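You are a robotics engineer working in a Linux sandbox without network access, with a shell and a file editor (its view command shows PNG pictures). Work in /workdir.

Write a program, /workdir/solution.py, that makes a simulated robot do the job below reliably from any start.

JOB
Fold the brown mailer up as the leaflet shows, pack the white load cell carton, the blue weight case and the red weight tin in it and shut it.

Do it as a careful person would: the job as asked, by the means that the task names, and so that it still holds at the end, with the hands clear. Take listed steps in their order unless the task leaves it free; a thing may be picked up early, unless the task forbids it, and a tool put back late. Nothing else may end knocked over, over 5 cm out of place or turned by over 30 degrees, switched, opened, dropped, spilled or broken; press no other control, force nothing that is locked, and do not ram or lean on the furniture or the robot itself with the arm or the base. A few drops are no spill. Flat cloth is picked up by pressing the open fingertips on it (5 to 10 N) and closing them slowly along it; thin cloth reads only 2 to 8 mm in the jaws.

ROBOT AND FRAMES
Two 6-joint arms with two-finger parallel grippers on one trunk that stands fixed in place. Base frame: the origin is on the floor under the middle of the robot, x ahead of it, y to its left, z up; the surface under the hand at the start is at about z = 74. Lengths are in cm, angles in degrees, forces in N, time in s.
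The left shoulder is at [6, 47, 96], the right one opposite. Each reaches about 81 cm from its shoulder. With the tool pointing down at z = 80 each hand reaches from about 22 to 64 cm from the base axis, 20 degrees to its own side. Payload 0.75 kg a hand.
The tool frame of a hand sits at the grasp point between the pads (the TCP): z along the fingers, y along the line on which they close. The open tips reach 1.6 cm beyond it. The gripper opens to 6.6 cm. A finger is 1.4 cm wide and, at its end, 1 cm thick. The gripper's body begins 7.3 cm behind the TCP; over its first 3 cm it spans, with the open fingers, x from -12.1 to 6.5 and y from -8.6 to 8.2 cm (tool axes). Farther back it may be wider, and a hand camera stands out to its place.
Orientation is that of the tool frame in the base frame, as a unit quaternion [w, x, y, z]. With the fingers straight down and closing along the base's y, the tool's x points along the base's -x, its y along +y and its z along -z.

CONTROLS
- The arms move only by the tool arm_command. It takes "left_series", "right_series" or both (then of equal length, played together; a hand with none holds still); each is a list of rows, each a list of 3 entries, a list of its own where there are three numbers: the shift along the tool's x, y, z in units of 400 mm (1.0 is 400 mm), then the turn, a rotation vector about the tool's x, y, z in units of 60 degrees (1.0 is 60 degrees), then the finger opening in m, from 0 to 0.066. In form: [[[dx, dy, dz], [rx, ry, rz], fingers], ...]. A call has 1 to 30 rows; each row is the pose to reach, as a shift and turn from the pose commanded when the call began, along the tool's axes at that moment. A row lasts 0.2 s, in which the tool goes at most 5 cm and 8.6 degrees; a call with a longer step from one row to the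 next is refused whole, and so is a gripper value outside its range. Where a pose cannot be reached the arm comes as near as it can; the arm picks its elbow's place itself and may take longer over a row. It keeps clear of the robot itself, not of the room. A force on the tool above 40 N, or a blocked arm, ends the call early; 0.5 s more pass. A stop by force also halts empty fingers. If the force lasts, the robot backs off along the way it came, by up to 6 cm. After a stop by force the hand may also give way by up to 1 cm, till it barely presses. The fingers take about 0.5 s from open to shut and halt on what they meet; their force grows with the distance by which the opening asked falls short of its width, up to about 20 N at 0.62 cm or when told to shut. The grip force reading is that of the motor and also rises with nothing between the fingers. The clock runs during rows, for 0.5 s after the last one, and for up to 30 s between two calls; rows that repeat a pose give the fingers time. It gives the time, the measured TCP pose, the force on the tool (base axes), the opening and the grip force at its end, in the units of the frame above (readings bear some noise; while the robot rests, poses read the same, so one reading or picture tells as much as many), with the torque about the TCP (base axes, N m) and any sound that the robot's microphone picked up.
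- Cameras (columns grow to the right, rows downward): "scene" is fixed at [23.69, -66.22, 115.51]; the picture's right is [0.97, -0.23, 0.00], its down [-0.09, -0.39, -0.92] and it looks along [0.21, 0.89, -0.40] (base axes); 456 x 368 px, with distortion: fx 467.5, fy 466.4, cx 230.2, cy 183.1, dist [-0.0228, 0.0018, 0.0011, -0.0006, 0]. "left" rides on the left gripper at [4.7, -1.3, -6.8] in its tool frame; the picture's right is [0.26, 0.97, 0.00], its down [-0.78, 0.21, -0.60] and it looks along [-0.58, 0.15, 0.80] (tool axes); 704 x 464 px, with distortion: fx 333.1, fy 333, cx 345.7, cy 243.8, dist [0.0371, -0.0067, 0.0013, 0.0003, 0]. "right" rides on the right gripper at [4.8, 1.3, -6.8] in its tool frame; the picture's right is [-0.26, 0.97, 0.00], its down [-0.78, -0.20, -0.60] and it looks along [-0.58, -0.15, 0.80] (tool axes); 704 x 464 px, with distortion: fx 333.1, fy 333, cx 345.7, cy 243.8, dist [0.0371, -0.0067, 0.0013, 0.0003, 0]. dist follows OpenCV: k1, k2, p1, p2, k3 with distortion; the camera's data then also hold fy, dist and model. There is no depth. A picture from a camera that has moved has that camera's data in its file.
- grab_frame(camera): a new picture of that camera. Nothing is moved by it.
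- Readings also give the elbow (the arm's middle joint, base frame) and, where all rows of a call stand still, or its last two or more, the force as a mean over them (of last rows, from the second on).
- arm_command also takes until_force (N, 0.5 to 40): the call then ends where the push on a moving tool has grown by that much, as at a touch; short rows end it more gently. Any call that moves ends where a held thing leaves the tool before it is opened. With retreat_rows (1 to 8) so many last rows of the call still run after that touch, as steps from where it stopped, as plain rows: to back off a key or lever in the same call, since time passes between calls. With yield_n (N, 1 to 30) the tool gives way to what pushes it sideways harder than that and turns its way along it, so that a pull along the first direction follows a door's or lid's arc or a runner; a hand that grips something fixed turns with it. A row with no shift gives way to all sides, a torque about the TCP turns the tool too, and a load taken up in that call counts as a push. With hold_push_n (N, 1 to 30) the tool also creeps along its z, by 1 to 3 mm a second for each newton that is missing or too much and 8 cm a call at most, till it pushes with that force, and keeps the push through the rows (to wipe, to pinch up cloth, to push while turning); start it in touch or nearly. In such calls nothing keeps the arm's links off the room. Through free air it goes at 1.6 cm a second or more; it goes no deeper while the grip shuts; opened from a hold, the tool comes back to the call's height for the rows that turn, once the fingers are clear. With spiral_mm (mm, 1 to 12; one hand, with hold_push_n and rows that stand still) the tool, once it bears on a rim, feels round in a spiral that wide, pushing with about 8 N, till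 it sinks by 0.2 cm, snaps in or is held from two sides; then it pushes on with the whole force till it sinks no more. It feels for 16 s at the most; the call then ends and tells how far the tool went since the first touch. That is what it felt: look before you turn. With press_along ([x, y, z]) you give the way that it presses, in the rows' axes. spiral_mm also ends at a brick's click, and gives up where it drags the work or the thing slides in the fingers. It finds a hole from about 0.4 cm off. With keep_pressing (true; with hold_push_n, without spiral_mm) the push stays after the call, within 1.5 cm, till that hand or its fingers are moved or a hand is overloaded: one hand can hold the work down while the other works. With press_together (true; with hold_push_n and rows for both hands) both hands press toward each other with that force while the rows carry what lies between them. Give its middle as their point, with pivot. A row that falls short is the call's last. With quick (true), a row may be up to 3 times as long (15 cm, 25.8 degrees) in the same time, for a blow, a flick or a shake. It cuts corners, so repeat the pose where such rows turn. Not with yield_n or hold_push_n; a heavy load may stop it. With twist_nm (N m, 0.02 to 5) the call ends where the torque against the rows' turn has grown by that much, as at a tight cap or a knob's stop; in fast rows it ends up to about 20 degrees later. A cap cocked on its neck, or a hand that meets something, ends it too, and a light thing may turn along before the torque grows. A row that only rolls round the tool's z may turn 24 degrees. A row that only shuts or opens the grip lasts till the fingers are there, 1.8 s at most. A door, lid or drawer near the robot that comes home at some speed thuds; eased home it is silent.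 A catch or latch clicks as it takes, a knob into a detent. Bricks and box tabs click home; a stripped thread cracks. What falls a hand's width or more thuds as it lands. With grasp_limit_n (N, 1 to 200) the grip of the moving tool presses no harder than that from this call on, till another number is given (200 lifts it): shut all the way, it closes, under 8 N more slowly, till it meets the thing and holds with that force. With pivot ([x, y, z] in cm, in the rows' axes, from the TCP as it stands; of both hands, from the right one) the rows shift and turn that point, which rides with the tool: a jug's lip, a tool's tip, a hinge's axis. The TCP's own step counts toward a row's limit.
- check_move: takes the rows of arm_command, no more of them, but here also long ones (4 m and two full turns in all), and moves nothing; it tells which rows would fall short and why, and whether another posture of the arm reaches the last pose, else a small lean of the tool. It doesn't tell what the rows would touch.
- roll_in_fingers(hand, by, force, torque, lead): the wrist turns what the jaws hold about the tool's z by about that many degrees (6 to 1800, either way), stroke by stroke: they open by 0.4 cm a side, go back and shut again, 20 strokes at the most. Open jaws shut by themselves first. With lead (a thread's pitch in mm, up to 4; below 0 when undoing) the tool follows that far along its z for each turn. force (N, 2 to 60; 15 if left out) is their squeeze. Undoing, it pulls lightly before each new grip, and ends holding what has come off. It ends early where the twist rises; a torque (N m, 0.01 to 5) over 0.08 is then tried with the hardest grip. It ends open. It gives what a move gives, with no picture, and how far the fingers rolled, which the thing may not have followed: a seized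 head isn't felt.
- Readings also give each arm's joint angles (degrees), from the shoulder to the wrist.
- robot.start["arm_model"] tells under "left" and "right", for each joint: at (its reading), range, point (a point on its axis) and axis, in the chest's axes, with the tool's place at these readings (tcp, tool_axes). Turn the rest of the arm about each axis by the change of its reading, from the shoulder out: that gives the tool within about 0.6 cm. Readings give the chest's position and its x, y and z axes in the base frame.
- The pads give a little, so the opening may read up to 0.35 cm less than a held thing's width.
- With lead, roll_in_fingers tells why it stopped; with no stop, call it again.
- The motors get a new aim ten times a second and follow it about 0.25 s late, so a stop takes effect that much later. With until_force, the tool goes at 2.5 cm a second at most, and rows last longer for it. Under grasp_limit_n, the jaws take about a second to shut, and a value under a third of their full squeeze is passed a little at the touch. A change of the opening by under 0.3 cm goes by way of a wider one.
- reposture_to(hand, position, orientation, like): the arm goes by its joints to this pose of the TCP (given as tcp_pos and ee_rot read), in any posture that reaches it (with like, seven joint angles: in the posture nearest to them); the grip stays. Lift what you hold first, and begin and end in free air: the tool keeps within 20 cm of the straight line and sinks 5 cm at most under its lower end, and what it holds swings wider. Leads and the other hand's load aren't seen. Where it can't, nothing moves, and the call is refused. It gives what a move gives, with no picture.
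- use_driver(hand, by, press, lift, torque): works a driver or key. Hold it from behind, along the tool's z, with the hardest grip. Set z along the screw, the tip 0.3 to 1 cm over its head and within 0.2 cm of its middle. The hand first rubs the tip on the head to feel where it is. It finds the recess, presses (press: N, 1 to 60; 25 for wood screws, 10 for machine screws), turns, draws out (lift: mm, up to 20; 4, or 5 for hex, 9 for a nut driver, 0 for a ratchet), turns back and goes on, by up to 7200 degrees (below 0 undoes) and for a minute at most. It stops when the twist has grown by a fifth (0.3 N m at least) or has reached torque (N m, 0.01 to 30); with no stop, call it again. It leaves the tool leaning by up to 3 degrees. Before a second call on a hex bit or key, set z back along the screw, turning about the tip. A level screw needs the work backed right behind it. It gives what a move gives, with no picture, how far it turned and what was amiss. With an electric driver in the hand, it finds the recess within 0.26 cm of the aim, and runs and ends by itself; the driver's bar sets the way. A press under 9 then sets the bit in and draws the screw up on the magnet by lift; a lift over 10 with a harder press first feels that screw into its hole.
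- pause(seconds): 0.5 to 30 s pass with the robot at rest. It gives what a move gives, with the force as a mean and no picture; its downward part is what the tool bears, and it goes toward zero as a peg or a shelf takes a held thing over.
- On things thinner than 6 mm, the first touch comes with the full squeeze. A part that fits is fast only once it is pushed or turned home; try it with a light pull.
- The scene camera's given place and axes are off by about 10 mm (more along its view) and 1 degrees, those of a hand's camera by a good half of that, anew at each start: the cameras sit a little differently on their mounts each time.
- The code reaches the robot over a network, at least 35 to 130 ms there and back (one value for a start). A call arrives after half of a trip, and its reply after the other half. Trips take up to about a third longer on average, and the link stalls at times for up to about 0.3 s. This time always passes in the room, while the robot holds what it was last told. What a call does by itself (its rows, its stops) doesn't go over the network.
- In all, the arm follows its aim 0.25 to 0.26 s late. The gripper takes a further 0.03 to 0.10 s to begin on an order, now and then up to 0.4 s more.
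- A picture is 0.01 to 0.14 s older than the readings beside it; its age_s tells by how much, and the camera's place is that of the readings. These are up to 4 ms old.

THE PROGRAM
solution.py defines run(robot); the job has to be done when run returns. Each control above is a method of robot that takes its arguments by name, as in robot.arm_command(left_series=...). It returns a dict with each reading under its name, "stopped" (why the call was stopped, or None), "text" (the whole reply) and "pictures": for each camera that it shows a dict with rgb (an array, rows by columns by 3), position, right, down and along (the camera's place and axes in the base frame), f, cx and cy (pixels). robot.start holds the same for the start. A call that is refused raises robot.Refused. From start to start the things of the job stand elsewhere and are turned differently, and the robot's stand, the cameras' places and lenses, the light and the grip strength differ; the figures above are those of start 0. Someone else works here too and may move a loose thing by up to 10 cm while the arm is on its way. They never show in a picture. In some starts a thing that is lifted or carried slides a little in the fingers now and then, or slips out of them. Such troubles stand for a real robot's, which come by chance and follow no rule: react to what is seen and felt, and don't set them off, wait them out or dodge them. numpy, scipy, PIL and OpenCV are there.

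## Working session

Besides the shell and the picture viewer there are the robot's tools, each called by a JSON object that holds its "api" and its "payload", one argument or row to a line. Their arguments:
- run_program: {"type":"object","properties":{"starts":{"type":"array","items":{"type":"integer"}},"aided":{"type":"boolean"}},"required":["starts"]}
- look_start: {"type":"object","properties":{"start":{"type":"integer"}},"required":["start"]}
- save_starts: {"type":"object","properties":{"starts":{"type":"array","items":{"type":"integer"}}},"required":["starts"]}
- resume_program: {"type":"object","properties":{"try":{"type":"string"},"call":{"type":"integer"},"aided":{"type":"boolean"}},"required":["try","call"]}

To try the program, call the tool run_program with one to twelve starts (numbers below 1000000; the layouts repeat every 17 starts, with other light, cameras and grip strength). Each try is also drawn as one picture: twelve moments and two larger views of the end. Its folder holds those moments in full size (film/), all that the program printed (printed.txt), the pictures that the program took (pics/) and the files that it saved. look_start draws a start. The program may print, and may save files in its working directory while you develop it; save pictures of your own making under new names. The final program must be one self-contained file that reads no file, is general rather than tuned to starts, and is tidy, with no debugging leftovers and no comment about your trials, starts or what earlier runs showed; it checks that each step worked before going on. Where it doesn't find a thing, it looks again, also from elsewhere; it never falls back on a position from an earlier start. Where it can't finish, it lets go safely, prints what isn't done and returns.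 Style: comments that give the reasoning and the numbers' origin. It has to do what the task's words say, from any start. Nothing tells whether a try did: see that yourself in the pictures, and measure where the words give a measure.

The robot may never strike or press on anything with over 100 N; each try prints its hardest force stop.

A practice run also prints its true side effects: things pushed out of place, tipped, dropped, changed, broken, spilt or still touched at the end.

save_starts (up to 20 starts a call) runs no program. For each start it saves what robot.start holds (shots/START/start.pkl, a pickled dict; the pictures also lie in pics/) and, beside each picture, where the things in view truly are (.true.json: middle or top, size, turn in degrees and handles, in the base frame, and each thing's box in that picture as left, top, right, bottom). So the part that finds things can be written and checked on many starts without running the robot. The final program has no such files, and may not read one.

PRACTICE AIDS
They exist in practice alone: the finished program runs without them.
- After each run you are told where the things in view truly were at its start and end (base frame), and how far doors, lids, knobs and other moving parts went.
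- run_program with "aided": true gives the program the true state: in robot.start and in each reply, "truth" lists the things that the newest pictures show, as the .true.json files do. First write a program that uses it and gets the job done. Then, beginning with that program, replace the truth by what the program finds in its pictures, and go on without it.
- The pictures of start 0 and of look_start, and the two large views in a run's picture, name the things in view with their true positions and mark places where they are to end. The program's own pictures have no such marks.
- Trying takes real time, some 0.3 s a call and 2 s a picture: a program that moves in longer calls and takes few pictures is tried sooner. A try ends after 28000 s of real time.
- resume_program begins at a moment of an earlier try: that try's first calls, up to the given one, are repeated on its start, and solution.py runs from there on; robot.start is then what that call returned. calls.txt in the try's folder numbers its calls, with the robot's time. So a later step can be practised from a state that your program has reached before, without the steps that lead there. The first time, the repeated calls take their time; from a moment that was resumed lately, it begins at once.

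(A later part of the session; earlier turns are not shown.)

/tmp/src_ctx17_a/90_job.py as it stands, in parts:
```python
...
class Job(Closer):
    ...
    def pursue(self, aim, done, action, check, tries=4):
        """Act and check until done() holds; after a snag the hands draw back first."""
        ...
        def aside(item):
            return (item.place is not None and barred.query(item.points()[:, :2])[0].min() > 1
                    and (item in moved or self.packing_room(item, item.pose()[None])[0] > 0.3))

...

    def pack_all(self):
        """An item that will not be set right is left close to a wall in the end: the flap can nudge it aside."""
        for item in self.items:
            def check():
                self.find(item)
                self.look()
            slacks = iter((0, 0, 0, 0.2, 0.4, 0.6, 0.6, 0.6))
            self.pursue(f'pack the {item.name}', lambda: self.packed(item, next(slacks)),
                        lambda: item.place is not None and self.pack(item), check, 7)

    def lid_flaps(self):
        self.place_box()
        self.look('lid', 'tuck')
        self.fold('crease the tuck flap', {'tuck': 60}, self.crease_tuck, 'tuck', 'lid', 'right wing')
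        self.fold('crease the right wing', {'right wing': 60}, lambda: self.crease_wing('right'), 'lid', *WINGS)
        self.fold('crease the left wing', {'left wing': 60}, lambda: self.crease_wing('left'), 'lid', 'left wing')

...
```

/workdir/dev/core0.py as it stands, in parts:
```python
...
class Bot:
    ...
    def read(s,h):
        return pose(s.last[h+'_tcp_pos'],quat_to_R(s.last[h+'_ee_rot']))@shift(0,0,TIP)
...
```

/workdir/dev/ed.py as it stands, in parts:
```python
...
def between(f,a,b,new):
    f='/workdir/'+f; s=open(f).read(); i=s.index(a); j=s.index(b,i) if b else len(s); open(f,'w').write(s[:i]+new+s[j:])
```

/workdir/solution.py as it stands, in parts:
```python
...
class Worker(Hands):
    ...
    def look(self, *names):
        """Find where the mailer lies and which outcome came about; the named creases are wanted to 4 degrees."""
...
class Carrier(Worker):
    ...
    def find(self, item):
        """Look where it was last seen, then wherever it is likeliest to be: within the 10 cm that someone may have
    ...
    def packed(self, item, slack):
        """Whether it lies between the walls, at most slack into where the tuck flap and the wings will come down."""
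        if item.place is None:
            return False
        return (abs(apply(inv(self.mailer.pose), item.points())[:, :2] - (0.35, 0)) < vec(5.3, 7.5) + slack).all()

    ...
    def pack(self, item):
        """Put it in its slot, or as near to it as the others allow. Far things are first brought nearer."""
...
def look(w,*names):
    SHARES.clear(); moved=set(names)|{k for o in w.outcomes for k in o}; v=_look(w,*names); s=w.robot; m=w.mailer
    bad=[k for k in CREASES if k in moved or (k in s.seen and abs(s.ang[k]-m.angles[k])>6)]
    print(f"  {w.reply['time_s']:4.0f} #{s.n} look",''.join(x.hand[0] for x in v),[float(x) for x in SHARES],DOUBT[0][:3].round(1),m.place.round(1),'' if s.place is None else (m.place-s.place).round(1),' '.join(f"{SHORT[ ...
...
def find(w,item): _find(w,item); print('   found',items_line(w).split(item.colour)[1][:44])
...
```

```bash
cd /workdir; python - <<'E'
exec(open('dev/ed.py').read())
between('src/90_job.py','    def pack_all(self):','    def lid_flaps','''    def stow(self, item, slack):
        """An item that will not be set right is left close to a wall in the end: the flap can nudge it aside."""
        def check():
            self.find(item)
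            self.look()

        slacks = iter(np.maximum((0, 0, 0, 0.2, 0.4, 0.6, 0.6, 0.6), slack))
        self.pursue(f'pack the {item.name}', lambda: self.packed(item, next(slacks)),
                    lambda: item.place is not None and self.pack(item), check, 7)

    def pack_all(self):
        for item in self.items:
            self.stow(item, 0)
        for item in self.items[:-1]:  # the later ones may have pushed it, so it has to be seen in the box again
            item.place = None
            self.stow(item, 0.8)

''')
E
cat src/[0-9]*.py > solution.py; awk 'length>124' solution.py; python -c "import ast;ast.parse(open('solution.py').read())"; python -m pyflakes solution.py 2>&1 | head; cp solution.py /tmp/solution_ctx17_b.py; rm -rf /tmp/src_ctx17_b; cp -r src /tmp/src_ctx17_b; sed -n '/def tow/,/def inner_points/p;/def swing/,/def pinch_wall/p' src/80_fold.py
```

```text
python3.13: No module named pyflakes
    def tow(self, place):
        """One stroke of sliding the blank under pressed fingertips: one hand shifts it, two also turn it.

        The card creeps under the fingers and follows some 88 % of their way.
        """
        centre, goal = (apply(flat_pose(*p), BLANK_CENTRE) for p in (self.mailer.place, place))
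        swing = np.clip(wrap(place[2] - self.mailer.place[2]) / 0.88, -45, 45)
        way = (goal + TURNING_ROOM * (abs(swing) > 10) - centre) / 0.88
        if np.linalg.norm(way) > 4 or abs(swing) < 2.5:
            swing, spots = 0, {'left' if centre[1] > 0 else 'right': centre}
        else:
            spots = {hand: min(self.inner_points(), key=lambda p: np.linalg.norm(
                p - centre - turn(EZ * -swing / 2) @ vec(0, 11.5 * SIDE[hand], 0))) for hand in HANDS}
        self.stand_by(*(set(HANDS) - set(spots)))
        landed = {}
        for hand, spot in spots.items():
            R = tool(0, 10 if len(spots) == 2 else 0, 130 * SIDE[hand])
            T = pose((*spot[:2], TABLE + CARD + support(R, EZ)), R)
            self.fly(hand, shift(0, 0, 4) @ T, 0)
            landed[hand] = self.touch(hand, T, 7)
        series, count = {}, math.ceil((np.linalg.norm(way) + abs(swing) / 5) / 0.6)
        for hand, T in landed.items():
            path = [centre + way * s + turn(EZ * swing * s) @ (T[:3, 3] - centre) for s in steps(0, 1, count)]
            drags = unit(np.diff([T[:3, 3], *path], axis=0)) * 2.5  # the table's friction
            series[hand] = [Row(pose(p, T[:3, :3]), 0, drag - 7 * EZ) for p, drag in zip(path, drags)]
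            series[hand] += [series[hand][-1]._replace(load=-7 * EZ)] * 2
        self.play(series)
        self.play({hand: self.line(hand, [shift(0, 0, 1) @ self.aim(hand)], pace=0.3)
                   + [Row(shift(0, 0, 4) @ self.aim(hand), 0)] for hand in landed})
        heading = self.mailer.place[2] + swing * 0.88
        self.mailer.place = np.r_[(centre + way * 0.88 - turn(EZ * heading) @ BLANK_CENTRE)[:2], heading]

    def inner_points(self):
    def swing(self, hand, stance, hinge, axis, angles, width):
        """Bend a crease through the angles. stance(angle) gives the hand's pose, the point pushed and a preload.

        The arms are soft, so the crease's resistance (0.025 N cm a degree and cm, less than half of that once
        it yields at 10.5 degrees) is allowed for, and more is added while the finger lags.
        """
        def row(angle):
            T, point, preload = stance(angle)
            tangent = np.cross(axis, point - hinge)
            moment = 0.025 * width * max(0, min(angle, 10.5 + 0.445 * (angle - 10.5)))
            force = unit(tangent) * np.clip(moment / np.linalg.norm(tangent) + extra, -2, 14) + preload
            return Row(T, 0, np.r_[force, np.cross(point - T[:3, 3], force)])

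        extra = 0
        for start, end in zip(angles, angles[1:]):
            count = math.ceil(max(2, abs(end - start) / 4, gap(stance(start)[0], stance(end)[0])[0] / 0.8))
            self.work(hand, [row(angle) for angle in steps(start, end, count)])
            T, point, _ = stance(end)
            reached = apply(inv(self.mailer.pose) @ self.tip(hand) @ inv(T), point)
            extra += 1.5 * (point - reached) @ unit(np.cross(axis, point - hinge))

    def lift_flap(self, hand, name, spot, bearing, length, width, yaw, peak):
        """Raise a flat flap by friction on its edge, slip the finger under it, and bend it over to the peak angle."""
        outward, hinge = vec(*cos_sin(bearing), 0), vec(*spot, CARD / 2)

        def way(angle):
            return outward * cos_sin(angle)[0] + EZ * cos_sin(angle)[1]

        def stance(angle):
            lean = np.interp(angle, (15, 60, 150), (0, 25, 35))
            depth = np.interp(angle, (0, 30, 45, 65, 85), (0, 0.1, 0.3, 0.9, 1.3))
            on_edge = angle + lean < 90  # first the finger's side meets the edge, then its end meets the flap's face
            point = hinge + way(angle - 90) * CARD / 2 + way(angle) * (length - depth * (not on_edge))
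            corner = point - way(90 - lean) * depth * on_edge
            return (pose(corner + way(-lean) * 0.9, tool(yaw, lean, bearing)), point,
                    -way(angle) * np.interp(angle, (45, 70), (3, 0)))

        start = self.mailer.angles[name] - 12
        if start < 15:
            start = 1.5
            self.catch_edge(hand, stance(0)[0], outward)
        else:
            self.fly(hand, self.mailer.pose @ shift(*(outward * 2.5 + EZ)) @ stance(start)[0], 0)
            self.move(hand, self.mailer.pose @ stance(start)[0], pace=0.8)
        self.swing(hand, stance, hinge, np.cross(outward, EZ), [*np.arange(start, peak - 4, 10), peak, peak], width)
        if peak > 100:
            self.wait(DWELL)
        self.work(hand, [Row(stance(angle)[0], 0) for angle in np.arange(peak - 5, 0.55 * peak - 12, -5)])
        self.move(hand, shift(*(self.mailer.pose[:3, :3] @ outward * 2 + 6 * EZ)) @ self.aim(hand))

    def lift_wing(self):
        """The lid's left wing is raised first, as a handle: the back wall has no free edge of its own."""
        self.hold(*HOLDS['left wing'])
        self.outcomes = [{'left wing': 45}, {'left wing': 5}]
        self.lift_flap('left', 'left wing', (18.1, 7.7), 90, 4.85, 10, 0, 98)

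    def raise_back(self):
        """Pinch the wing and carry it so that the back wall bends over while the lid folds away behind it."""
        wing = self.mailer.angles['left wing']
        # The angles of the back wall, the lid and the wing, chosen so that the hand stays above the walls.
        course = np.array([(0, 0, max(wing, 48)), (20, 0, 35), (40, 0, 20), (60, 0, 10), (100, -5, 0), (115, -17, 0),
                           (130, -40, 0), (155, -85, 0), (163, -92, 0)])

        def grip_at(back, lid, wing):
            return frames({'back': back, 'lid': lid, 'left wing': wing})['left wing'] @ WING_GRIP

        def stance(back):
            lid, wing = (np.interp(back, course[:, 0], column) for column in course.T[1:])
            return grip_at(back, lid, wing), apply(frames({'back': back})['back'], (11.42, 5, CARD / 2)), np.zeros(3)

        self.hold(*HOLDS['back'], 'left wing')
        start, wing = max(0, self.mailer.angles['back']), self.mailer.angles['left wing']
        # Over the table the hand cannot lie flatter than a wing at 48 degrees; it is lowered to meet a flatter one.
        steep = max(wing, 48 - start)
        T = self.mailer.pose @ grip_at(start, self.mailer.angles['lid'], steep)
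        face = self.mailer.frames({'left wing': steep})['left wing'][:3, 2]
        under = shift(*face * math.radians(wing - steep) * 4.8) @ T
        self.fly('left', under @ shift(0, 0, -5), 2.4)
        self.move('left', under @ shift(0, 0, -3.5), rest=1, free=True)
        self.move('left', under @ shift(0, 0, -2), T, pace=0.7, rest=1)
        self.jaws('left', 0)
        if self.width('left') < 0.08:
            raise Snag('the fingers missed the wing')
        self.outcomes = [{'back': 84, 'lid': -48, 'left wing': 8, 'left back ear': -38, 'right back ear': -38},
                         {'back': 20, 'lid': 0, 'left wing': 30}]
        angles = [*np.arange(start, 156, 10), 157, 163, 163]
        self.swing('left', stance, PANELS['back'].hinge, PANELS['back'].axis, angles, 17)
        self.wait(DWELL)
        self.move('left', *[self.mailer.pose @ grip_at(*angles) for angles in steps(course[-1], (92, -48, 8), 4)], pace=0.7)
        self.release('right')
        self.move('left', flat_pose(*FOLD + (0.3, 0, 0)) @ grip_at(92, -48, 8), pace=0.7, rest=1)
        self.mailer.place = FOLD.copy()
        self.jaws('left', 3)
        self.move('left', self.aim('left') @ shift(0, 0, -6), pace=1)

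    def raise_front(self):
        self.hold(*HOLDS['front'])
        self.outcomes = [{'front': 85, 'left front ear': 0, 'right front ear': 0}, {'front': 5}]
        self.lift_flap('left', 'front', (-5.65, -6), 180, 5.7, 17, -90, 152)

    def fold_ear(self, name):
        """Push the ear round with a fingertip, low down so that its wall is not bent along."""
        hand, wall, _ = name.split()
        self.hold(*HOLDS[hand], name)
        F = frames(self.mailer.angles)[wall]
        hinge = apply(F, PANELS[name].hinge + EX * (5.65 + 1.6) * (1 if wall == 'back' else -1))
        axis = F[:3, :3] @ PANELS[name].axis

        def stance(angle, out=0):
            R = tool(*(np.interp(angle, (-40, 25), pair) for pair in zip(*EAR_PUSHES[name])))
            spoke = turn(axis * angle) @ EY * SIDE[hand]
            face = np.cross(spoke, axis)
            point = hinge + (np.interp(angle, (-30, 10), (4.3, 3.7)) + out) * spoke
            return pose(point + face * (support(R, face) + CARD / 2), R), point, np.zeros(3)

        angle = self.mailer.angles[name]
        start = angle - 13
        T = self.mailer.pose @ stance(start)[0]
        self.fly(hand, shift(0, 0, 1.5) @ self.mailer.pose @ stance(start, 3)[0] if start < 15 else shift(0, 0, 6) @ T, 0)
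        self.move(hand, T, pace=1.5, free=True)
        self.outcomes = [{name: 87}, {name: angle}, {name: 35}]
        self.swing(hand, stance, hinge, axis, [start, *np.arange(start + 30, 140, 20), 148, 148], 5.3)
        self.wait(DWELL)
        self.work(hand, [Row(stance(angle)[0], 0) for angle in range(142, 75, -6)])
        self.move(hand, shift(0, 2 * SIDE[hand], 8) @ self.aim(hand), pace=1.5)

    def pinch_wall(self, hand, grip):
```

{"api": "run_program", "payload": {
  "starts": [212,213,214,215,216,217,218,219,220,221,222,223]
}}

```text
start 212: the program ran to its end; ended at 1515 s after 607 calls; force stops 0; side effects: none; picture: runs/098_start212/film.png
truly, at the start (base frame, cm): brown mailer middle [36.3, 14.8, 74.1], turned -90.0 degrees; white load cell carton middle [52.0, -7.1, 74.8], turned 78.0 degrees; brown mailer inside top [36.7, 14.8, 74.3], turned -90.0 degrees; blue weight case middle [37.6, -11.0, 74.8], turned -64.0 degrees; red weight tin middle [53.2, -17.3, 74.8], turned -48.0 degrees; brown mailer right inner wall middle [36.2, -3.4, 74.1], turned to 0.0 degrees (shut 90.0, open 0.0); brown mailer right wall top middle [36.2, -0.2, 74.1], turned to 0.0 degrees (shut 90.0, open 0.0); brown mailer right outer wall middle [36.2, 3.0, 74.1], turned to -0.0 degrees (shut 90.0, open 0.0); blue spacer middle [41.5, -24.0, 74.6], turned -86.0 degrees; brown mailer right front ear middle [27.8, 3.9, 74.1], turned to -0.0 degrees (shut 90.0, open 0.0); brown mailer right back ear middle [44.6, 3.8, 74.1], turned to 0.0 degrees (shut 90.0, open 0.0); bar load cell middle [34.0, -28.5, 76.5], turned -90.0 degrees; thumb nut middle [49.0, -24.0, 74.7], turned 0.0 degrees; brown mailer front wall middle [27.7, 14.8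, 74.1], turned to -0.0 degrees (shut 90.0, open 0.0); blue spacer middle [41.5, -32.5, 74.6], turned -95.0 degrees; brown mailer back wall middle [44.8, 14.8, 74.1], turned to -0.0 degrees (shut 90.0, open 0.0)
truly, at the end (base frame, cm): brown mailer middle [34.8, 2.6, 74.1], turned -87.0 degrees; balance base middle [41.5, -52.0, 76.8], turned -90.0 degrees; blue spacer middle [41.5, -32.5, 74.6], turned -95.0 degrees; bar load cell middle [34.0, -28.5, 76.5], turned -90.0 degrees; thumb nut middle [49.0, -32.0, 74.7], turned 0.0 degrees; pan pad middle [56.5, -46.5, 74.9], turned -90.0 degrees; blue spacer middle [41.5, -24.0, 74.6], turned -86.0 degrees; pan pad middle [57.1, -41.5, 74.9], turned -90.0 degrees; pan pad middle [57.1, -51.5, 74.9], turned -90.0 degrees; pan pad middle [56.5, -36.5, 74.9], turned -90.0 degrees; thumb nut middle [49.0, -24.0, 74.7], turned 0.0 degrees; bubble level middle [56.5, -30.5, 74.8], turned -90.0 degrees; display module middle [57.0, -59.8, 75.1], turned -90.0 degrees; brown mailer left wall top middle [34.3, 11.1, 80.0], turned to 87.4 degrees (shut 90.0, open 0.0); pan carrier middle [37.5, -74.5, 74.8], turned -85.0 degrees; overload stop middle [56.5, -24.0, 74.6], turned -90.0 degrees
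truly, parts that move: brown mailer right inner wall turns from 90 (shut) to 0 (open) degrees: 0 at the start, 0 to 109.4 on the way, 93.9 at the end; brown mailer right wall top turns from 90 (shut) to 0 (open) degrees: 0 at the start, 0 to 99.7 on the way, 85.3 at the end; brown mailer right outer wall turns from 90 (shut) to 0 (open) degrees: -0 at the start, -0 to 90.4 on the way, 89.5 at the end; brown mailer right front ear turns from 90 (shut) to 0 (open) degrees: -0 at the start, -22.7 to 149.5 on the way, 89.5 at the end; brown mailer right back ear turns from 90 (shut) to 0 (open) degrees: 0 at the start, -78.9 to 149.5 on the way, 89.5 at the end; brown mailer front wall turns from 90 (shut) to 0 (open) degrees: -0 at the start, -0 to 146.2 on the way, 86.3 at the end; brown mailer back wall turns from 90 (shut) to 0 (open) degrees: -0 at the start, -0.1 to 161.2 on the way, 90.3 at the end; brown mailer left front ear turns from 90 (shut) to 0 (open) degrees: -0 at the start, -22.7 to 148.2 on the way, 89.5 at the end
While trying to pack the red weight tin: the red weight tin has moved.
The mailer is folded, packed and shut.

start 213: the program ran to its end; ended at 1534 s after 622 calls; force stops 0; side effects: none; picture: runs/098_start213/film.png
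truly, at the start (base frame, cm): brown mailer middle [38.0, 18.9, 74.1], turned -76.0 degrees; white load cell carton middle [56.6, -9.0, 74.8], turned -165.0 degrees; brown mailer inside top [38.4, 19.0, 74.3], turned -76.0 degrees; blue weight case middle [31.1, -8.8, 74.8], turned 108.0 degrees; red weight tin middle [48.3, -20.7, 74.8], turned -133.0 degrees; brown mailer front wall middle [29.8, 16.9, 74.1], turned to 0.0 degrees (shut 90.0, open 0.0); brown mailer left outer wall middle [35.3, 30.3, 74.1], turned to -0.0 degrees (shut 90.0, open 0.0); brown mailer back wall middle [46.4, 20.9, 74.1], turned to -0.0 degrees (shut 90.0, open 0.0); brown mailer left front ear middle [27.3, 27.6, 74.1], turned to -0.0 degrees (shut 90.0, open 0.0); brown mailer left wall top middle [34.5, 33.4, 74.1], turned to 0.0 degrees (shut 90.0, open 0.0); brown mailer left back ear middle [43.6, 31.5, 74.1], turned to 0.0 degrees (shut 90.0, open 0.0); brown mailer right outer wall middle [40.8, 7.4, 74.1], turned to -0.0 degrees (shut 90.0, open 0.0); brown mailer right inner wall middle [42.3, 1.2, 74.1], turned to 0.0 degrees (shut 90.0, open 0.0); brown mailer right front ear middle [32.4, 6.2, 74.1], turned to -0.0 degrees (shut 90.0, open 0.0); brown mailer left inner wall middle [33.8, 36.5, 74.1], turned to 0.0 degrees (shut 90.0, open 0.0); brown mailer right back ear middle [48.8, 10.2, 74.1], turned to 0.0 degrees (shut 90.0, open 0.0)
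truly, at the end (base frame, cm): blue spacer middle [36.5, -37.5, 74.6], turned -95.0 degrees; bar load cell middle [29.0, -33.5, 76.5], turned -90.0 degrees; balance base middle [36.5, -57.0, 76.8], turned -90.0 degrees; thumb nut middle [44.0, -37.0, 74.7], turned 0.0 degrees; blue spacer middle [36.5, -29.0, 74.6], turned -86.0 degrees; pan pad middle [51.5, -41.5, 74.9], turned -90.0 degrees; pan pad middle [52.1, -46.5, 74.9], turned -90.0 degrees; pan pad middle [51.5, -51.5, 74.9], turned -90.0 degrees; thumb nut middle [44.0, -29.0, 74.7], turned 0.0 degrees; bubble level middle [51.5, -35.5, 74.8], turned -90.0 degrees; pan pad middle [52.1, -56.5, 74.9], turned -90.0 degrees; overload stop middle [51.5, -29.0, 74.6], turned -90.0 degrees; display module middle [52.0, -64.8, 75.1], turned -90.0 degrees; brown mailer left wall top middle [34.7, 11.4, 80.0], turned to 83.6 degrees (shut 90.0, open 0.0); brown mailer left outer wall middle [34.7, 11.7, 77.1], turned to 89.5 degrees (shut 90.0, open 0.0); brown mailer left inner wall middle [34.7, 11.0, 77.2], turned to 95.7 degrees (shut 90.0, open 0.0)
truly, parts that move: brown mailer front wall turns from 90 (shut) to 0 (open) degrees: 0 at the start, 0 to 146.3 on the way, 87.3 at the end; brown mailer left outer wall turns from 90 (shut) to 0 (open) degrees: -0 at the start, -0 to 90.4 on the way, 89.5 at the end; brown mailer back wall turns from 90 (shut) to 0 (open) degrees: -0 at the start, -0.1 to 160.8 on the way, 90.2 at the end; brown mailer left front ear turns from 90 (shut) to 0 (open) degrees: -0 at the start, -23.1 to 150.8 on the way, 89.5 at the end; brown mailer left wall top turns from 90 (shut) to 0 (open) degrees: 0 at the start, 0 to 99.2 on the way, 83.6 at the end; brown mailer left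 back ear turns from 90 (shut) to 0 (open) degrees: 0 at the start, -77.9 to 151 on the way, 89.5 at the end; brown mailer right outer wall turns from 90 (shut) to 0 (open) degrees: -0 at the start, -0 to 90.4 on the way, 89.5 at the end; brown mailer right inner wall turns from 90 (shut) to 0 (open) degrees: 0 at the start, 0 to 109.9 on the way, 94.5 at the end
While trying to pack the red weight tin: the red weight tin has moved.
The mailer is folded, packed and shut.

start 214: the program ran to its end; ended at 1591 s after 644 calls; force stops 0; side effects: none; picture: runs/098_start214/film.png
truly, at the start (base frame, cm): brown mailer middle [39.3, 18.3, 74.1], turned -147.0 degrees; white load cell carton middle [56.7, -13.1, 74.8], turned -17.0 degrees; brown mailer inside top [39.5, 18.0, 74.3], turned -147.0 degrees; blue weight case middle [43.9, -14.2, 74.8], turned -169.0 degrees; red weight tin middle [35.3, -10.7, 74.8], turned -28.0 degrees; brown mailer front wall middle [34.7, 25.5, 74.1], turned to 0.0 degrees (shut 90.0, open 0.0); brown mailer right lid wing middle [40.4, -1.3, 74.1], turned to 0.0 degrees (shut 90.0, open 0.0); brown mailer left front ear middle [43.9, 31.4, 74.1], turned to -0.0 degrees (shut 90.0, open 0.0); brown mailer left outer wall middle [49.2, 24.7, 74.1], turned to -0.0 degrees (shut 90.0, open 0.0); blue spacer middle [36.5, -29.0, 74.6], turned -86.0 degrees; brown mailer left wall top middle [51.9, 26.5, 74.1], turned to 0.0 degrees (shut 90.0, open 0.0); brown mailer right back ear middle [34.7, 5.3, 74.1], turned to 0.0 degrees (shut 90.0, open 0.0); brown mailer back wall middle [44.0, 11.1, 74.1], turned to -0.0 degrees (shut 90.0, open 0.0); thumb nut middle [44.0, -29.0, 74.7], turned 0.0 degrees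; brown mailer right outer wall middle [29.5, 11.9, 74.1], turned to -0.0 degrees (shut 90.0, open 0.0); brown mailer left back ear middle [53.1, 17.3, 74.1], turned to 0.0 degrees (shut 90.0, open 0.0)
truly, at the end (base frame, cm): brown mailer middle [35.1, 2.2, 74.1], turned -85.0 degrees; white load cell carton middle [34.7, 5.7, 75.1], turned 7.0 degrees; blue spacer middle [36.5, -37.5, 74.6], turned -95.0 degrees; bar load cell middle [29.0, -33.5, 76.5], turned -90.0 degrees; balance base middle [36.5, -57.0, 76.8], turned -90.0 degrees; thumb nut middle [44.0, -37.0, 74.7], turned 0.0 degrees; blue spacer middle [36.5, -29.0, 74.6], turned -86.0 degrees; pan pad middle [51.5, -41.5, 74.9], turned -90.0 degrees; pan pad middle [52.1, -46.5, 74.9], turned -90.0 degrees; pan pad middle [51.5, -51.5, 74.9], turned -90.0 degrees; thumb nut middle [44.0, -29.0, 74.7], turned 0.0 degrees; bubble level middle [51.5, -35.5, 74.8], turned -90.0 degrees; pan pad middle [52.1, -56.5, 74.9], turned -90.0 degrees; overload stop middle [51.5, -29.0, 74.6], turned -90.0 degrees; display module middle [52.0, -64.8, 75.1], turned -90.0 degrees; brown mailer left wall top middle [34.4, 10.7, 80.0], turned to 89.5 degrees (shut 90.0, open 0.0)
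truly, parts that move: brown mailer front wall turns from 90 (shut) to 0 (open) degrees: 0 at the start, 0 to 145.8 on the way, 84.3 at the end; brown mailer right lid wing turns from 90 (shut) to 0 (open) degrees: 0 at the start, -0.4 to 121 on the way, 88.9 at the end; brown mailer left front ear turns from 90 (shut) to 0 (open) degrees: -0 at the start, -21.6 to 149.2 on the way, 89.4 at the end; brown mailer left outer wall turns from 90 (shut) to 0 (open) degrees: -0 at the start, -0 to 90.4 on the way, 89.5 at the end; brown mailer left wall top turns from 90 (shut) to 0 (open) degrees: 0 at the start, 0 to 99.6 on the way, 89.5 at the end; brown mailer right back ear turns from 90 (shut) to 0 (open) degrees: 0 at the start, -78.7 to 145.9 on the way, 89.5 at the end; brown mailer back wall turns from 90 (shut) to 0 (open) degrees: -0 at the start, -0.1 to 161 on the way, 91.3 at the end; brown mailer right outer wall turns from 90 (shut) to 0 (open) degrees: -0 at the start, -0 to 90.4 on the way, 89.5 at the end
The mailer is folded, packed and shut.

start 215: the program ran to its end; ended at 1587 s after 656 calls; force stops 0; side effects: none; picture: runs/098_start215/film.png
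truly, at the start (base frame, cm): brown mailer middle [33.1, 29.1, 74.1], turned -66.0 degrees; white load cell carton middle [32.6, 1.2, 74.8], turned 22.0 degrees; brown mailer inside top [33.5, 29.3, 74.3], turned -66.0 degrees; blue weight case middle [56.2, 10.6, 74.8], turned -21.0 degrees; red weight tin middle [43.2, -10.6, 74.8], turned 70.0 degrees; brown mailer left outer wall middle [28.4, 39.9, 74.1], turned to -0.0 degrees (shut 90.0, open 0.0); brown mailer left back ear middle [36.4, 42.6, 74.1], turned to 0.0 degrees (shut 90.0, open 0.0); brown mailer left wall top middle [27.1, 42.8, 74.1], turned to 0.0 degrees (shut 90.0, open 0.0); brown mailer back wall middle [41.0, 32.6, 74.1], turned to -0.0 degrees (shut 90.0, open 0.0); brown mailer left inner wall middle [25.8, 45.7, 74.1], turned to 0.0 degrees (shut 90.0, open 0.0); brown mailer front wall middle [25.3, 25.7, 74.1], turned to 0.0 degrees (shut 90.0, open 0.0); brown mailer left lid wing middle [44.8, 45.0, 74.1], turned to 0.0 degrees (shut 90.0, open 0.0); brown mailer lid middle [48.7, 35.9, 74.1], turned to -0.0 degrees (shut 90.0, open 0.0); brown mailer right front ear middle [29.9, 15.7, 74.1], turned to -0.0 degrees (shut 90.0, open 0.0); brown mailer right inner wall middle [40.5, 12.5, 74.1], turned to 0.0 degrees (shut 90.0, open 0.0); brown mailer right outer wall middle [37.9, 18.4, 74.1], turned to -0.0 degrees (shut 90.0, open 0.0)
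truly, at the end (base frame, cm): brown mailer middle [35.6, 2.4, 74.1], turned -81.0 degrees; balance base middle [36.5, -47.0, 76.8], turned -90.0 degrees; pan pad middle [51.5, -41.5, 74.9], turned -90.0 degrees; blue spacer middle [36.5, -27.5, 74.6], turned -95.0 degrees; pan pad middle [52.1, -46.5, 74.9], turned -90.0 degrees; pan pad middle [52.1, -36.5, 74.9], turned -90.0 degrees; display module middle [52.0, -54.8, 75.1], turned -90.0 degrees; thumb nut middle [44.0, -27.0, 74.7], turned 0.0 degrees; bar load cell middle [29.0, -23.5, 76.5], turned -90.0 degrees; pan pad middle [51.5, -31.5, 74.9], turned -90.0 degrees; pan carrier middle [32.5, -69.5, 74.8], turned -85.0 degrees; blue spacer middle [36.5, -19.0, 74.6], turned -86.0 degrees; bubble level middle [51.5, -25.5, 74.8], turned -90.0 degrees; thumb nut middle [44.0, -19.0, 74.7], turned 0.0 degrees; brown mailer left wall top middle [34.3, 10.8, 79.9], turned to 91.3 degrees (shut 90.0, open 0.0); round pan middle [49.0, -70.5, 75.3], turned 0.0 degrees
truly, parts that move: brown mailer left outer wall turns from 90 (shut) to 0 (open) degrees: -0 at the start, -0 to 90.5 on the way, 89.5 at the end; brown mailer left back ear turns from 90 (shut) to 0 (open) degrees: 0 at the start, -78.2 to 152.8 on the way, 89.5 at the end; brown mailer left wall top turns from 90 (shut) to 0 (open) degrees: 0 at the start, 0 to 99 on the way, 91.3 at the end; brown mailer back wall turns from 90 (shut) to 0 (open) degrees: -0 at the start, -0.1 to 160.9 on the way, 91.3 at the end; brown mailer left inner wall turns from 90 (shut) to 0 (open) degrees: 0 at the start, 0 to 110.4 on the way, 88 at the end; brown mailer front wall turns from 90 (shut) to 0 (open) degrees: 0 at the start, 0 to 145.5 on the way,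 84.4 at the end; brown mailer left lid wing turns from 90 (shut) to 0 (open) degrees: 0 at the start, -4.8 to 121.1 on the way, 88.9 at the end; brown mailer lid turns from 90 (shut) to 0 (open) degrees: -0 at the start, -89 to 91.1 on the way, 91.1 at the end
While trying to move the blue weight case aside: the blue weight case has moved.
The mailer is folded, packed and shut.

start 216: the program ran to its end; ended at 1623 s after 664 calls; force stops 0; side effects: none; picture: runs/098_start216/film.png
truly, at the start (base frame, cm): brown mailer middle [35.0, 32.6, 74.1], turned -122.0 degrees; white load cell carton middle [47.3, -9.5, 74.8], turned 36.0 degrees; brown mailer inside top [35.4, 32.4, 74.3], turned -122.0 degrees; blue weight case middle [28.9, -9.1, 74.8], turned 147.0 degrees; red weight tin middle [37.0, 0.9, 74.8], turned -141.0 degrees; brown mailer right lid wing middle [44.2, 15.2, 74.1], turned to 0.0 degrees (shut 90.0, open 0.0); brown mailer right back ear middle [36.3, 18.8, 74.1], turned to 0.0 degrees (shut 90.0, open 0.0); blue spacer middle [36.5, -19.0, 74.6], turned -86.0 degrees; brown mailer back wall middle [42.3, 28.0, 74.1], turned to -0.0 degrees (shut 90.0, open 0.0); thumb nut middle [44.0, -19.0, 74.7], turned 0.0 degrees; brown mailer left back ear middle [48.0, 37.4, 74.1], turned to 0.0 degrees (shut 90.0, open 0.0); brown mailer left outer wall middle [41.3, 42.5, 74.1], turned to -0.0 degrees (shut 90.0, open 0.0); brown mailer front wall middle [27.8, 37.2, 74.1], turned to 0.0 degrees (shut 90.0, open 0.0); brown mailer lid middle [49.4, 23.6, 74.1], turned to -0.0 degrees (shut 90.0, open 0.0); brown mailer right outer wall middle [28.8, 22.7, 74.1], turned to -0.0 degrees (shut 90.0, open 0.0);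 brown mailer left wall top middle [43.0, 45.3, 74.1], turned to 0.0 degrees (shut 90.0, open 0.0)
truly, at the end (base frame, cm): brown mailer middle [35.0, 2.9, 74.1], turned -87.0 degrees; balance base middle [36.5, -47.0, 76.8], turned -90.0 degrees; blue spacer middle [36.5, -27.5, 74.6], turned -95.0 degrees; pan pad middle [51.5, -41.5, 74.9], turned -90.0 degrees; pan pad middle [52.1, -46.5, 74.9], turned -90.0 degrees; pan pad middle [52.1, -36.5, 74.9], turned -90.0 degrees; display module middle [52.0, -54.8, 75.1], turned -90.0 degrees; bar load cell middle [29.0, -23.5, 76.5], turned -90.0 degrees; pan pad middle [51.5, -31.5, 74.9], turned -90.0 degrees; pan carrier middle [32.5, -69.5, 74.8], turned -85.0 degrees; blue spacer middle [36.5, -19.0, 74.6], turned -86.0 degrees; thumb nut middle [44.0, -19.0, 74.7], turned 0.0 degrees; brown mailer left wall top middle [34.5, 11.4, 80.0], turned to 87.2 degrees (shut 90.0, open 0.0); round pan middle [49.0, -70.5, 75.3], turned 0.0 degrees; balance leaflet middle [70.4, -47.0, 87.3], turned -90.0 degrees; brown mailer left outer wall middle [34.4, 11.7, 77.1], turned to 89.5 degrees (shut 90.0, open 0.0)
truly, parts that move: brown mailer right lid wing turns from 90 (shut) to 0 (open) degrees: 0 at the start, 0 to 122.3 on the way, 88.9 at the end; brown mailer right back ear turns from 90 (shut) to 0 (open) degrees: 0 at the start, -77.9 to 148.8 on the way, 89.5 at the end; brown mailer back wall turns from 90 (shut) to 0 (open) degrees: -0 at the start, -0.1 to 160.8 on the way, 91.1 at the end; brown mailer left back ear turns from 90 (shut) to 0 (open) degrees: 0 at the start, -77.9 to 151.7 on the way, 89.5 at the end; brown mailer left outer wall turns from 90 (shut) to 0 (open) degrees: -0 at the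 start, -0 to 90.4 on the way, 89.5 at the end; brown mailer front wall turns from 90 (shut) to 0 (open) degrees: 0 at the start, 0 to 146.7 on the way, 84.5 at the end; brown mailer lid turns from 90 (shut) to 0 (open) degrees: -0 at the start, -90.4 to 91.4 on the way, 91.3 at the end; brown mailer right outer wall turns from 90 (shut) to 0 (open) degrees: -0 at the start, -0 to 90.4 on the way, 89.5 at the end
The mailer is folded, packed and shut.

start 217: the program ran to its end; ended at 1511 s after 609 calls; force stops 0; side effects: none; picture: runs/098_start217/film.png
truly, at the start (base frame, cm): brown mailer middle [32.3, 15.8, 74.1], turned -80.0 degrees; white load cell carton middle [53.3, -16.2, 74.8], turned -30.0 degrees; brown mailer inside top [32.7, 15.9, 74.3], turned -80.0 degrees; blue weight case middle [35.6, -15.3, 74.8], turned 76.0 degrees; red weight tin middle [42.3, -7.5, 74.8], turned 23.0 degrees; brown mailer right outer wall middle [34.4, 4.2, 74.1], turned to -0.0 degrees (shut 90.0, open 0.0); brown mailer front wall middle [23.9, 14.3, 74.1], turned to 0.0 degrees (shut 90.0, open 0.0); brown mailer back wall middle [40.8, 17.3, 74.1], turned to -0.0 degrees (shut 90.0, open 0.0); brown mailer right inner wall middle [35.5, -2.1, 74.1], turned to 0.0 degrees (shut 90.0, open 0.0); brown mailer right front ear middle [26.0, 3.5, 74.1], turned to -0.0 degrees (shut 90.0, open 0.0); brown mailer right back ear middle [42.6, 6.5, 74.1], turned to 0.0 degrees (shut 90.0, open 0.0); brown mailer right wall top middle [35.0, 1.1, 74.1], turned to 0.0 degrees (shut 90.0, open 0.0); brown mailer left outer wall middle [30.3, 27.4, 74.1], turned to -0.0 degrees (shut 90.0, open 0.0); brown mailer left front ear middle [22.1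, 25.1, 74.1], turned to -0.0 degrees (shut 90.0, open 0.0); brown mailer left back ear middle [38.7, 28.1, 74.1], turned to 0.0 degrees (shut 90.0, open 0.0); brown mailer lid middle [49.0, 18.8, 74.1], turned to -0.0 degrees (shut 90.0, open 0.0)
truly, at the end (base frame, cm): blue spacer middle [36.5, -37.5, 74.6], turned -95.0 degrees; bar load cell middle [29.0, -33.5, 76.5], turned -90.0 degrees; balance base middle [36.5, -57.0, 76.8], turned -90.0 degrees; thumb nut middle [44.0, -37.0, 74.7], turned 0.0 degrees; blue spacer middle [36.5, -29.0, 74.6], turned -86.0 degrees; pan pad middle [51.5, -41.5, 74.9], turned -90.0 degrees; pan pad middle [52.1, -46.5, 74.9], turned -90.0 degrees; pan pad middle [51.5, -51.5, 74.9], turned -90.0 degrees; thumb nut middle [44.0, -29.0, 74.7], turned 0.0 degrees; bubble level middle [51.5, -35.5, 74.8], turned -90.0 degrees; pan pad middle [52.1, -56.5, 74.9], turned -90.0 degrees; overload stop middle [51.5, -29.0, 74.6], turned -90.0 degrees; display module middle [52.0, -64.8, 75.1], turned -90.0 degrees; brown mailer left wall top middle [34.2, 11.2, 80.0], turned to 89.8 degrees (shut 90.0, open 0.0); brown mailer left outer wall middle [34.2, 11.5, 77.1], turned to 89.5 degrees (shut 90.0, open 0.0); brown mailer left inner wall middle [34.2, 10.8, 77.1], turned to 89.5 degrees (shut 90.0, open 0.0)
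truly, parts that move: brown mailer right outer wall turns from 90 (shut) to 0 (open) degrees: -0 at the start, -0 to 90.4 on the way, 89.5 at the end; brown mailer front wall turns from 90 (shut) to 0 (open) degrees: 0 at the start, 0 to 145.7 on the way, 84.2 at the end; brown mailer back wall turns from 90 (shut) to 0 (open) degrees: -0 at the start, -0.1 to 160.5 on the way, 91 at the end; brown mailer right inner wall turns from 90 (shut) to 0 (open) degrees: 0 at the start, 0 to 110.4 on the way, 91.8 at the end; brown mailer right front ear turns from 90 (shut) to 0 (open) degrees: -0 at the start, -21.3 to 149.2 on the way, 89.4 at the end; brown mailer right back ear turns from 90 (shut) to 0 (open) degrees: 0 at the start, -77.1 to 148.1 on the way, 89.5 at the end; brown mailer right wall top turns from 90 (shut) to 0 (open) degrees: 0 at the start, 0 to 98.7 on the way, 87.5 at the end; brown mailer left outer wall turns from 90 (shut) to 0 (open) degrees: -0 at the start, -0.1 to 90.4 on the way, 89.5 at the end
The mailer is folded, packed and shut.

start 218: the program ran to its end; ended at 1564 s after 649 calls; force stops 0; side effects: none; picture: runs/098_start218/film.png
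truly, at the start (base frame, cm): brown mailer middle [30.6, 17.7, 74.1], turned -86.0 degrees; white load cell carton middle [55.1, -3.9, 74.8], turned -58.0 degrees; brown mailer inside top [31.0, 17.7, 74.3], turned -86.0 degrees; blue weight case middle [28.2, -13.3, 74.8], turned 74.0 degrees; red weight tin middle [47.9, -16.9, 74.8], turned -40.0 degrees; brown mailer left back ear middle [38.1, 29.2, 74.1], turned to 0.0 degrees (shut 90.0, open 0.0); brown mailer left lid wing middle [46.8, 28.7, 74.1], turned to 0.0 degrees (shut 90.0, open 0.0); brown mailer back wall middle [39.1, 18.3, 74.1], turned to -0.0 degrees (shut 90.0, open 0.0); brown mailer lid middle [47.5, 18.9, 74.1], turned to -0.0 degrees (shut 90.0, open 0.0); brown mailer left outer wall middle [29.7, 29.4, 74.1], turned to -0.0 degrees (shut 90.0, open 0.0); brown mailer right inner wall middle [31.9, -0.5, 74.1], turned to 0.0 degrees (shut 90.0, open 0.0); brown mailer left wall top middle [29.5, 32.6, 74.1], turned to 0.0 degrees (shut 90.0, open 0.0); brown mailer left inner wall middle [29.2, 35.8, 74.1], turned to 0.0 degrees (shut 90.0, open 0.0); brown mailer right wall top middle [31.7, 2.7, 74.1], turned to 0.0 degrees (shut 90.0, open 0.0); brown mailer tuck flap middle [55.5, 19.5, 74.1], turned to -0.0 degrees (shut 90.0, open 0.0); brown mailer right back ear middle [39.8, 7.3, 74.1], turned to 0.0 degrees (shut 90.0, open 0.0)
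truly, at the end (base frame, cm): brown mailer middle [35.4, 2.1, 74.1], turned -84.0 degrees; blue spacer middle [36.5, -37.5, 74.6], turned -95.0 degrees; bar load cell middle [29.0, -33.5, 76.5], turned -90.0 degrees; balance base middle [36.5, -57.0, 76.8], turned -90.0 degrees; thumb nut middle [44.0, -37.0, 74.7], turned 0.0 degrees; blue spacer middle [36.5, -29.0, 74.6], turned -86.0 degrees; pan pad middle [51.5, -41.5, 74.9], turned -90.0 degrees; pan pad middle [52.1, -46.5, 74.9], turned -90.0 degrees; pan pad middle [51.5, -51.5, 74.9], turned -90.0 degrees; thumb nut middle [44.0, -29.0, 74.7], turned 0.0 degrees; bubble level middle [51.5, -35.5, 74.8], turned -90.0 degrees; pan pad middle [52.1, -56.5, 74.9], turned -90.0 degrees; overload stop middle [51.5, -29.0, 74.6], turned -90.0 degrees; display module middle [52.0, -64.8, 75.1], turned -90.0 degrees; brown mailer left wall top middle [34.5, 10.6, 80.0], turned to 86.3 degrees (shut 90.0, open 0.0); brown mailer left outer wall middle [34.5, 10.9, 77.1], turned to 89.5 degrees (shut 90.0, open 0.0)
truly, parts that move: brown mailer left back ear turns from 90 (shut) to 0 (open) degrees: 0 at the start, -78.9 to 144.8 on the way, 89.5 at the end; brown mailer left lid wing turns from 90 (shut) to 0 (open) degrees: 0 at the start, -3.9 to 118.7 on the way, 88.9 at the end; brown mailer back wall turns from 90 (shut) to 0 (open) degrees: -0 at the start, -0.1 to 161.7 on the way, 88.9 at the end; brown mailer lid turns from 90 (shut) to 0 (open) degrees: -0 at the start, -89.4 to 93.6 on the way, 93.5 at the end; brown mailer left outer wall turns from 90 (shut) to 0 (open) degrees: -0 at the start, -0.1 to 90.4 on the way, 89.5 at the end; brown mailer right inner wall turns from 90 (shut) to 0 (open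) degrees: 0 at the start, -0.1 to 109.2 on the way, 95 at the end; brown mailer left wall top turns from 90 (shut) to 0 (open) degrees: 0 at the start, 0 to 99.8 on the way, 86.3 at the end; brown mailer left inner wall turns from 90 (shut) to 0 (open) degrees: 0 at the start, -0.1 to 108.5 on the way, 92.9 at the end
While trying to move the white load cell carton aside: the white load cell carton has moved.
The mailer is folded, packed and shut.

start 219: the program ran to its end; ended at 1496 s after 618 calls; force stops 0; side effects: none; picture: runs/098_start219/film.png
truly, at the start (base frame, cm): brown mailer middle [33.2, 19.7, 74.1], turned -59.0 degrees; white load cell carton middle [45.0, -20.4, 74.8], turned -95.0 degrees; brown mailer inside top [33.6, 19.9, 74.3], turned -59.0 degrees; blue weight case middle [35.8, -12.8, 74.8], turned -155.0 degrees; red weight tin middle [28.2, -15.9, 74.8], turned 178.0 degrees; brown mailer back wall middle [40.6, 24.1, 74.1], turned to -0.0 degrees (shut 90.0, open 0.0); blue spacer middle [36.5, -29.0, 74.6], turned -86.0 degrees; brown mailer right front ear middle [31.8, 5.9, 74.1], turned to -0.0 degrees (shut 90.0, open 0.0); brown mailer right outer wall middle [39.3, 9.6, 74.1], turned to -0.0 degrees (shut 90.0, open 0.0); brown mailer right back ear middle [46.1, 14.7, 74.1], turned to 0.0 degrees (shut 90.0, open 0.0); brown mailer right inner wall middle [42.7, 4.2, 74.1], turned to 0.0 degrees (shut 90.0, open 0.0); brown mailer front wall middle [26.0, 15.2, 74.1], turned to 0.0 degrees (shut 90.0, open 0.0); thumb nut middle [44.0, -29.0, 74.7], turned 0.0 degrees; brown mailer right wall top middle [41.0, 6.9, 74.1], turned to 0.0 degrees (shut 90.0, open 0.0); brown mailer left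 back ear middle [34.7, 33.4, 74.1], turned to 0.0 degrees (shut 90.0, open 0.0); brown mailer lid middle [47.7, 28.5, 74.1], turned to -0.0 degrees (shut 90.0, open 0.0)
truly, at the end (base frame, cm): brown mailer middle [35.6, 2.3, 74.1], turned -81.0 degrees; white load cell carton middle [35.3, 6.0, 75.1], turned -169.0 degrees; brown mailer inside top [36.0, 2.4, 74.3], turned -81.0 degrees; blue weight case middle [38.3, 0.1, 75.1], turned -81.0 degrees; red weight tin middle [33.5, -1.0, 75.1], turned -130.0 degrees; blue spacer middle [36.5, -37.5, 74.6], turned -95.0 degrees; bar load cell middle [29.0, -33.5, 76.5], turned -90.0 degrees; balance base middle [36.5, -57.0, 76.8], turned -90.0 degrees; thumb nut middle [44.0, -37.0, 74.7], turned 0.0 degrees; blue spacer middle [36.5, -29.0, 74.6], turned -86.0 degrees; pan pad middle [51.5, -41.5, 74.9], turned -90.0 degrees; pan pad middle [52.1, -46.5, 74.9], turned -90.0 degrees; pan pad middle [51.5, -51.5, 74.9], turned -90.0 degrees; thumb nut middle [44.0, -29.0, 74.7], turned 0.0 degrees; bubble level middle [51.5, -35.5, 74.8], turned -90.0 degrees; pan pad middle [52.1, -56.5, 74.9], turned -90.0 degrees
truly, parts that move: brown mailer back wall turns from 90 (shut) to 0 (open) degrees: -0 at the start, -0.1 to 161.2 on the way, 90.7 at the end; brown mailer right front ear turns from 90 (shut) to 0 (open) degrees: -0 at the start, -22.6 to 148 on the way, 89.4 at the end; brown mailer right outer wall turns from 90 (shut) to 0 (open) degrees: -0 at the start, -0 to 90.4 on the way, 89.5 at the end; brown mailer right back ear turns from 90 (shut) to 0 (open) degrees: 0 at the start, -78.9 to 150.6 on the way, 89.5 at the end; brown mailer right inner wall turns from 90 (shut) to 0 (open) degrees: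 0 at the start, 0 to 99.6 on the way, 93.7 at the end; brown mailer front wall turns from 90 (shut) to 0 (open) degrees: 0 at the start, 0 to 146.2 on the way, 84.1 at the end; brown mailer right wall top turns from 90 (shut) to 0 (open) degrees: 0 at the start, 0 to 98.3 on the way, 85.6 at the end; brown mailer left back ear turns from 90 (shut) to 0 (open) degrees: 0 at the start, -78.9 to 150.4 on the way, 89.5 at the end
While trying to move the box: right hand out of reach, approached as far as the arm can: row 2 (row 2: the arm would meet the robot's body; short by 0.4 cm and 2.0 degrees).
The mailer is folded, packed and shut.

start 220: the program ran to its end; ended at 1523 s after 629 calls; force stops 0; side effects: none; picture: runs/098_start220/film.png
truly, at the start (base frame, cm): brown mailer middle [37.3, 21.1, 74.1], turned -69.0 degrees; white load cell carton middle [58.6, -10.7, 74.8], turned 112.0 degrees; brown mailer inside top [37.6, 21.2, 74.3], turned -69.0 degrees; blue weight case middle [34.4, -8.9, 74.8], turned -28.0 degrees; red weight tin middle [42.5, -17.6, 74.8], turned -76.0 degrees; brown mailer right outer wall middle [41.4, 10.1, 74.1], turned to -0.0 degrees (shut 90.0, open 0.0); brown mailer front wall middle [29.3, 18.1, 74.1], turned to 0.0 degrees (shut 90.0, open 0.0); brown mailer back wall middle [45.3, 24.1, 74.1], turned to -0.0 degrees (shut 90.0, open 0.0); brown mailer right front ear middle [33.2, 7.8, 74.1], turned to -0.0 degrees (shut 90.0, open 0.0); brown mailer right wall top middle [42.5, 7.0, 74.1], turned to 0.0 degrees (shut 90.0, open 0.0); brown mailer right back ear middle [49.0, 13.8, 74.1], turned to 0.0 degrees (shut 90.0, open 0.0); blue spacer middle [36.5, -29.0, 74.6], turned -86.0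 degrees; brown mailer right inner wall middle [43.6, 4.1, 74.1], turned to 0.0 degrees (shut 90.0, open 0.0); thumb nut middle [44.0, -29.0, 74.7], turned 0.0 degrees; brown mailer left outer wall middle [33.1, 32.1, 74.1], turned to -0.0 degrees (shut 90.0, open 0.0); brown mailer left front ear middle [25.5, 28.4, 74.1], turned to -0.0 degrees (shut 90.0, open 0.0)
truly, at the end (base frame, cm): blue spacer middle [36.5, -37.5, 74.6], turned -95.0 degrees; bar load cell middle [29.0, -33.5, 76.5], turned -90.0 degrees; balance base middle [36.5, -57.0, 76.8], turned -90.0 degrees; thumb nut middle [44.0, -37.0, 74.7], turned 0.0 degrees; blue spacer middle [36.5, -29.0, 74.6], turned -86.0 degrees; pan pad middle [51.5, -41.5, 74.9], turned -90.0 degrees; pan pad middle [52.1, -46.5, 74.9], turned -90.0 degrees; pan pad middle [51.5, -51.5, 74.9], turned -90.0 degrees; thumb nut middle [44.0, -29.0, 74.7], turned 0.0 degrees; bubble level middle [51.5, -35.5, 74.8], turned -90.0 degrees; pan pad middle [52.1, -56.5, 74.9], turned -90.0 degrees; display module middle [52.0, -64.8, 75.1], turned -90.0 degrees; brown mailer left wall top middle [34.0, 11.6, 80.0], turned to 87.4 degrees (shut 90.0, open 0.0); brown mailer left outer wall middle [33.9, 11.9, 77.1], turned to 89.5 degrees (shut 90.0, open 0.0); brown mailer left inner wall middle [34.0, 11.2, 77.1], turned to 91.9 degrees (shut 90.0, open 0.0); brown mailer left lid wing middle [34.2, 10.8, 77.6], turned to 88.9 degrees (shut 90.0, open 0.0)
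truly, parts that move: brown mailer right outer wall turns from 90 (shut) to 0 (open) degrees: -0 at the start, -0 to 90.4 on the way, 89.5 at the end; brown mailer front wall turns from 90 (shut) to 0 (open) degrees: 0 at the start, 0 to 146.1 on the way, 86.1 at the end; brown mailer back wall turns from 90 (shut) to 0 (open) degrees: -0 at the start, -0.1 to 160.6 on the way, 89.8 at the end; brown mailer right front ear turns from 90 (shut) to 0 (open) degrees: -0 at the start, -22.4 to 150.2 on the way, 89.5 at the end; brown mailer right wall top turns from 90 (shut) to 0 (open) degrees: 0 at the start, 0 to 98.3 on the way, 84.4 at the end; brown mailer right back ear turns from 90 (shut) to 0 (open) degrees: 0 at the start, -77.3 to 145.5 on the way, 89.5 at the end; brown mailer right inner wall turns from 90 (shut) to 0 (open) degrees: 0 at the start, -0.1 to 110.1 on the way, 94.9 at the end; brown mailer left outer wall turns from 90 (shut) to 0 (open) degrees: -0 at the start, -0 to 90.4 on the way, 89.5 at the end
The mailer is folded, packed and shut.

start 221: the program ran to its end; ended at 1545 s after 624 calls; force stops 0; side effects: none; picture: runs/098_start221/film.png
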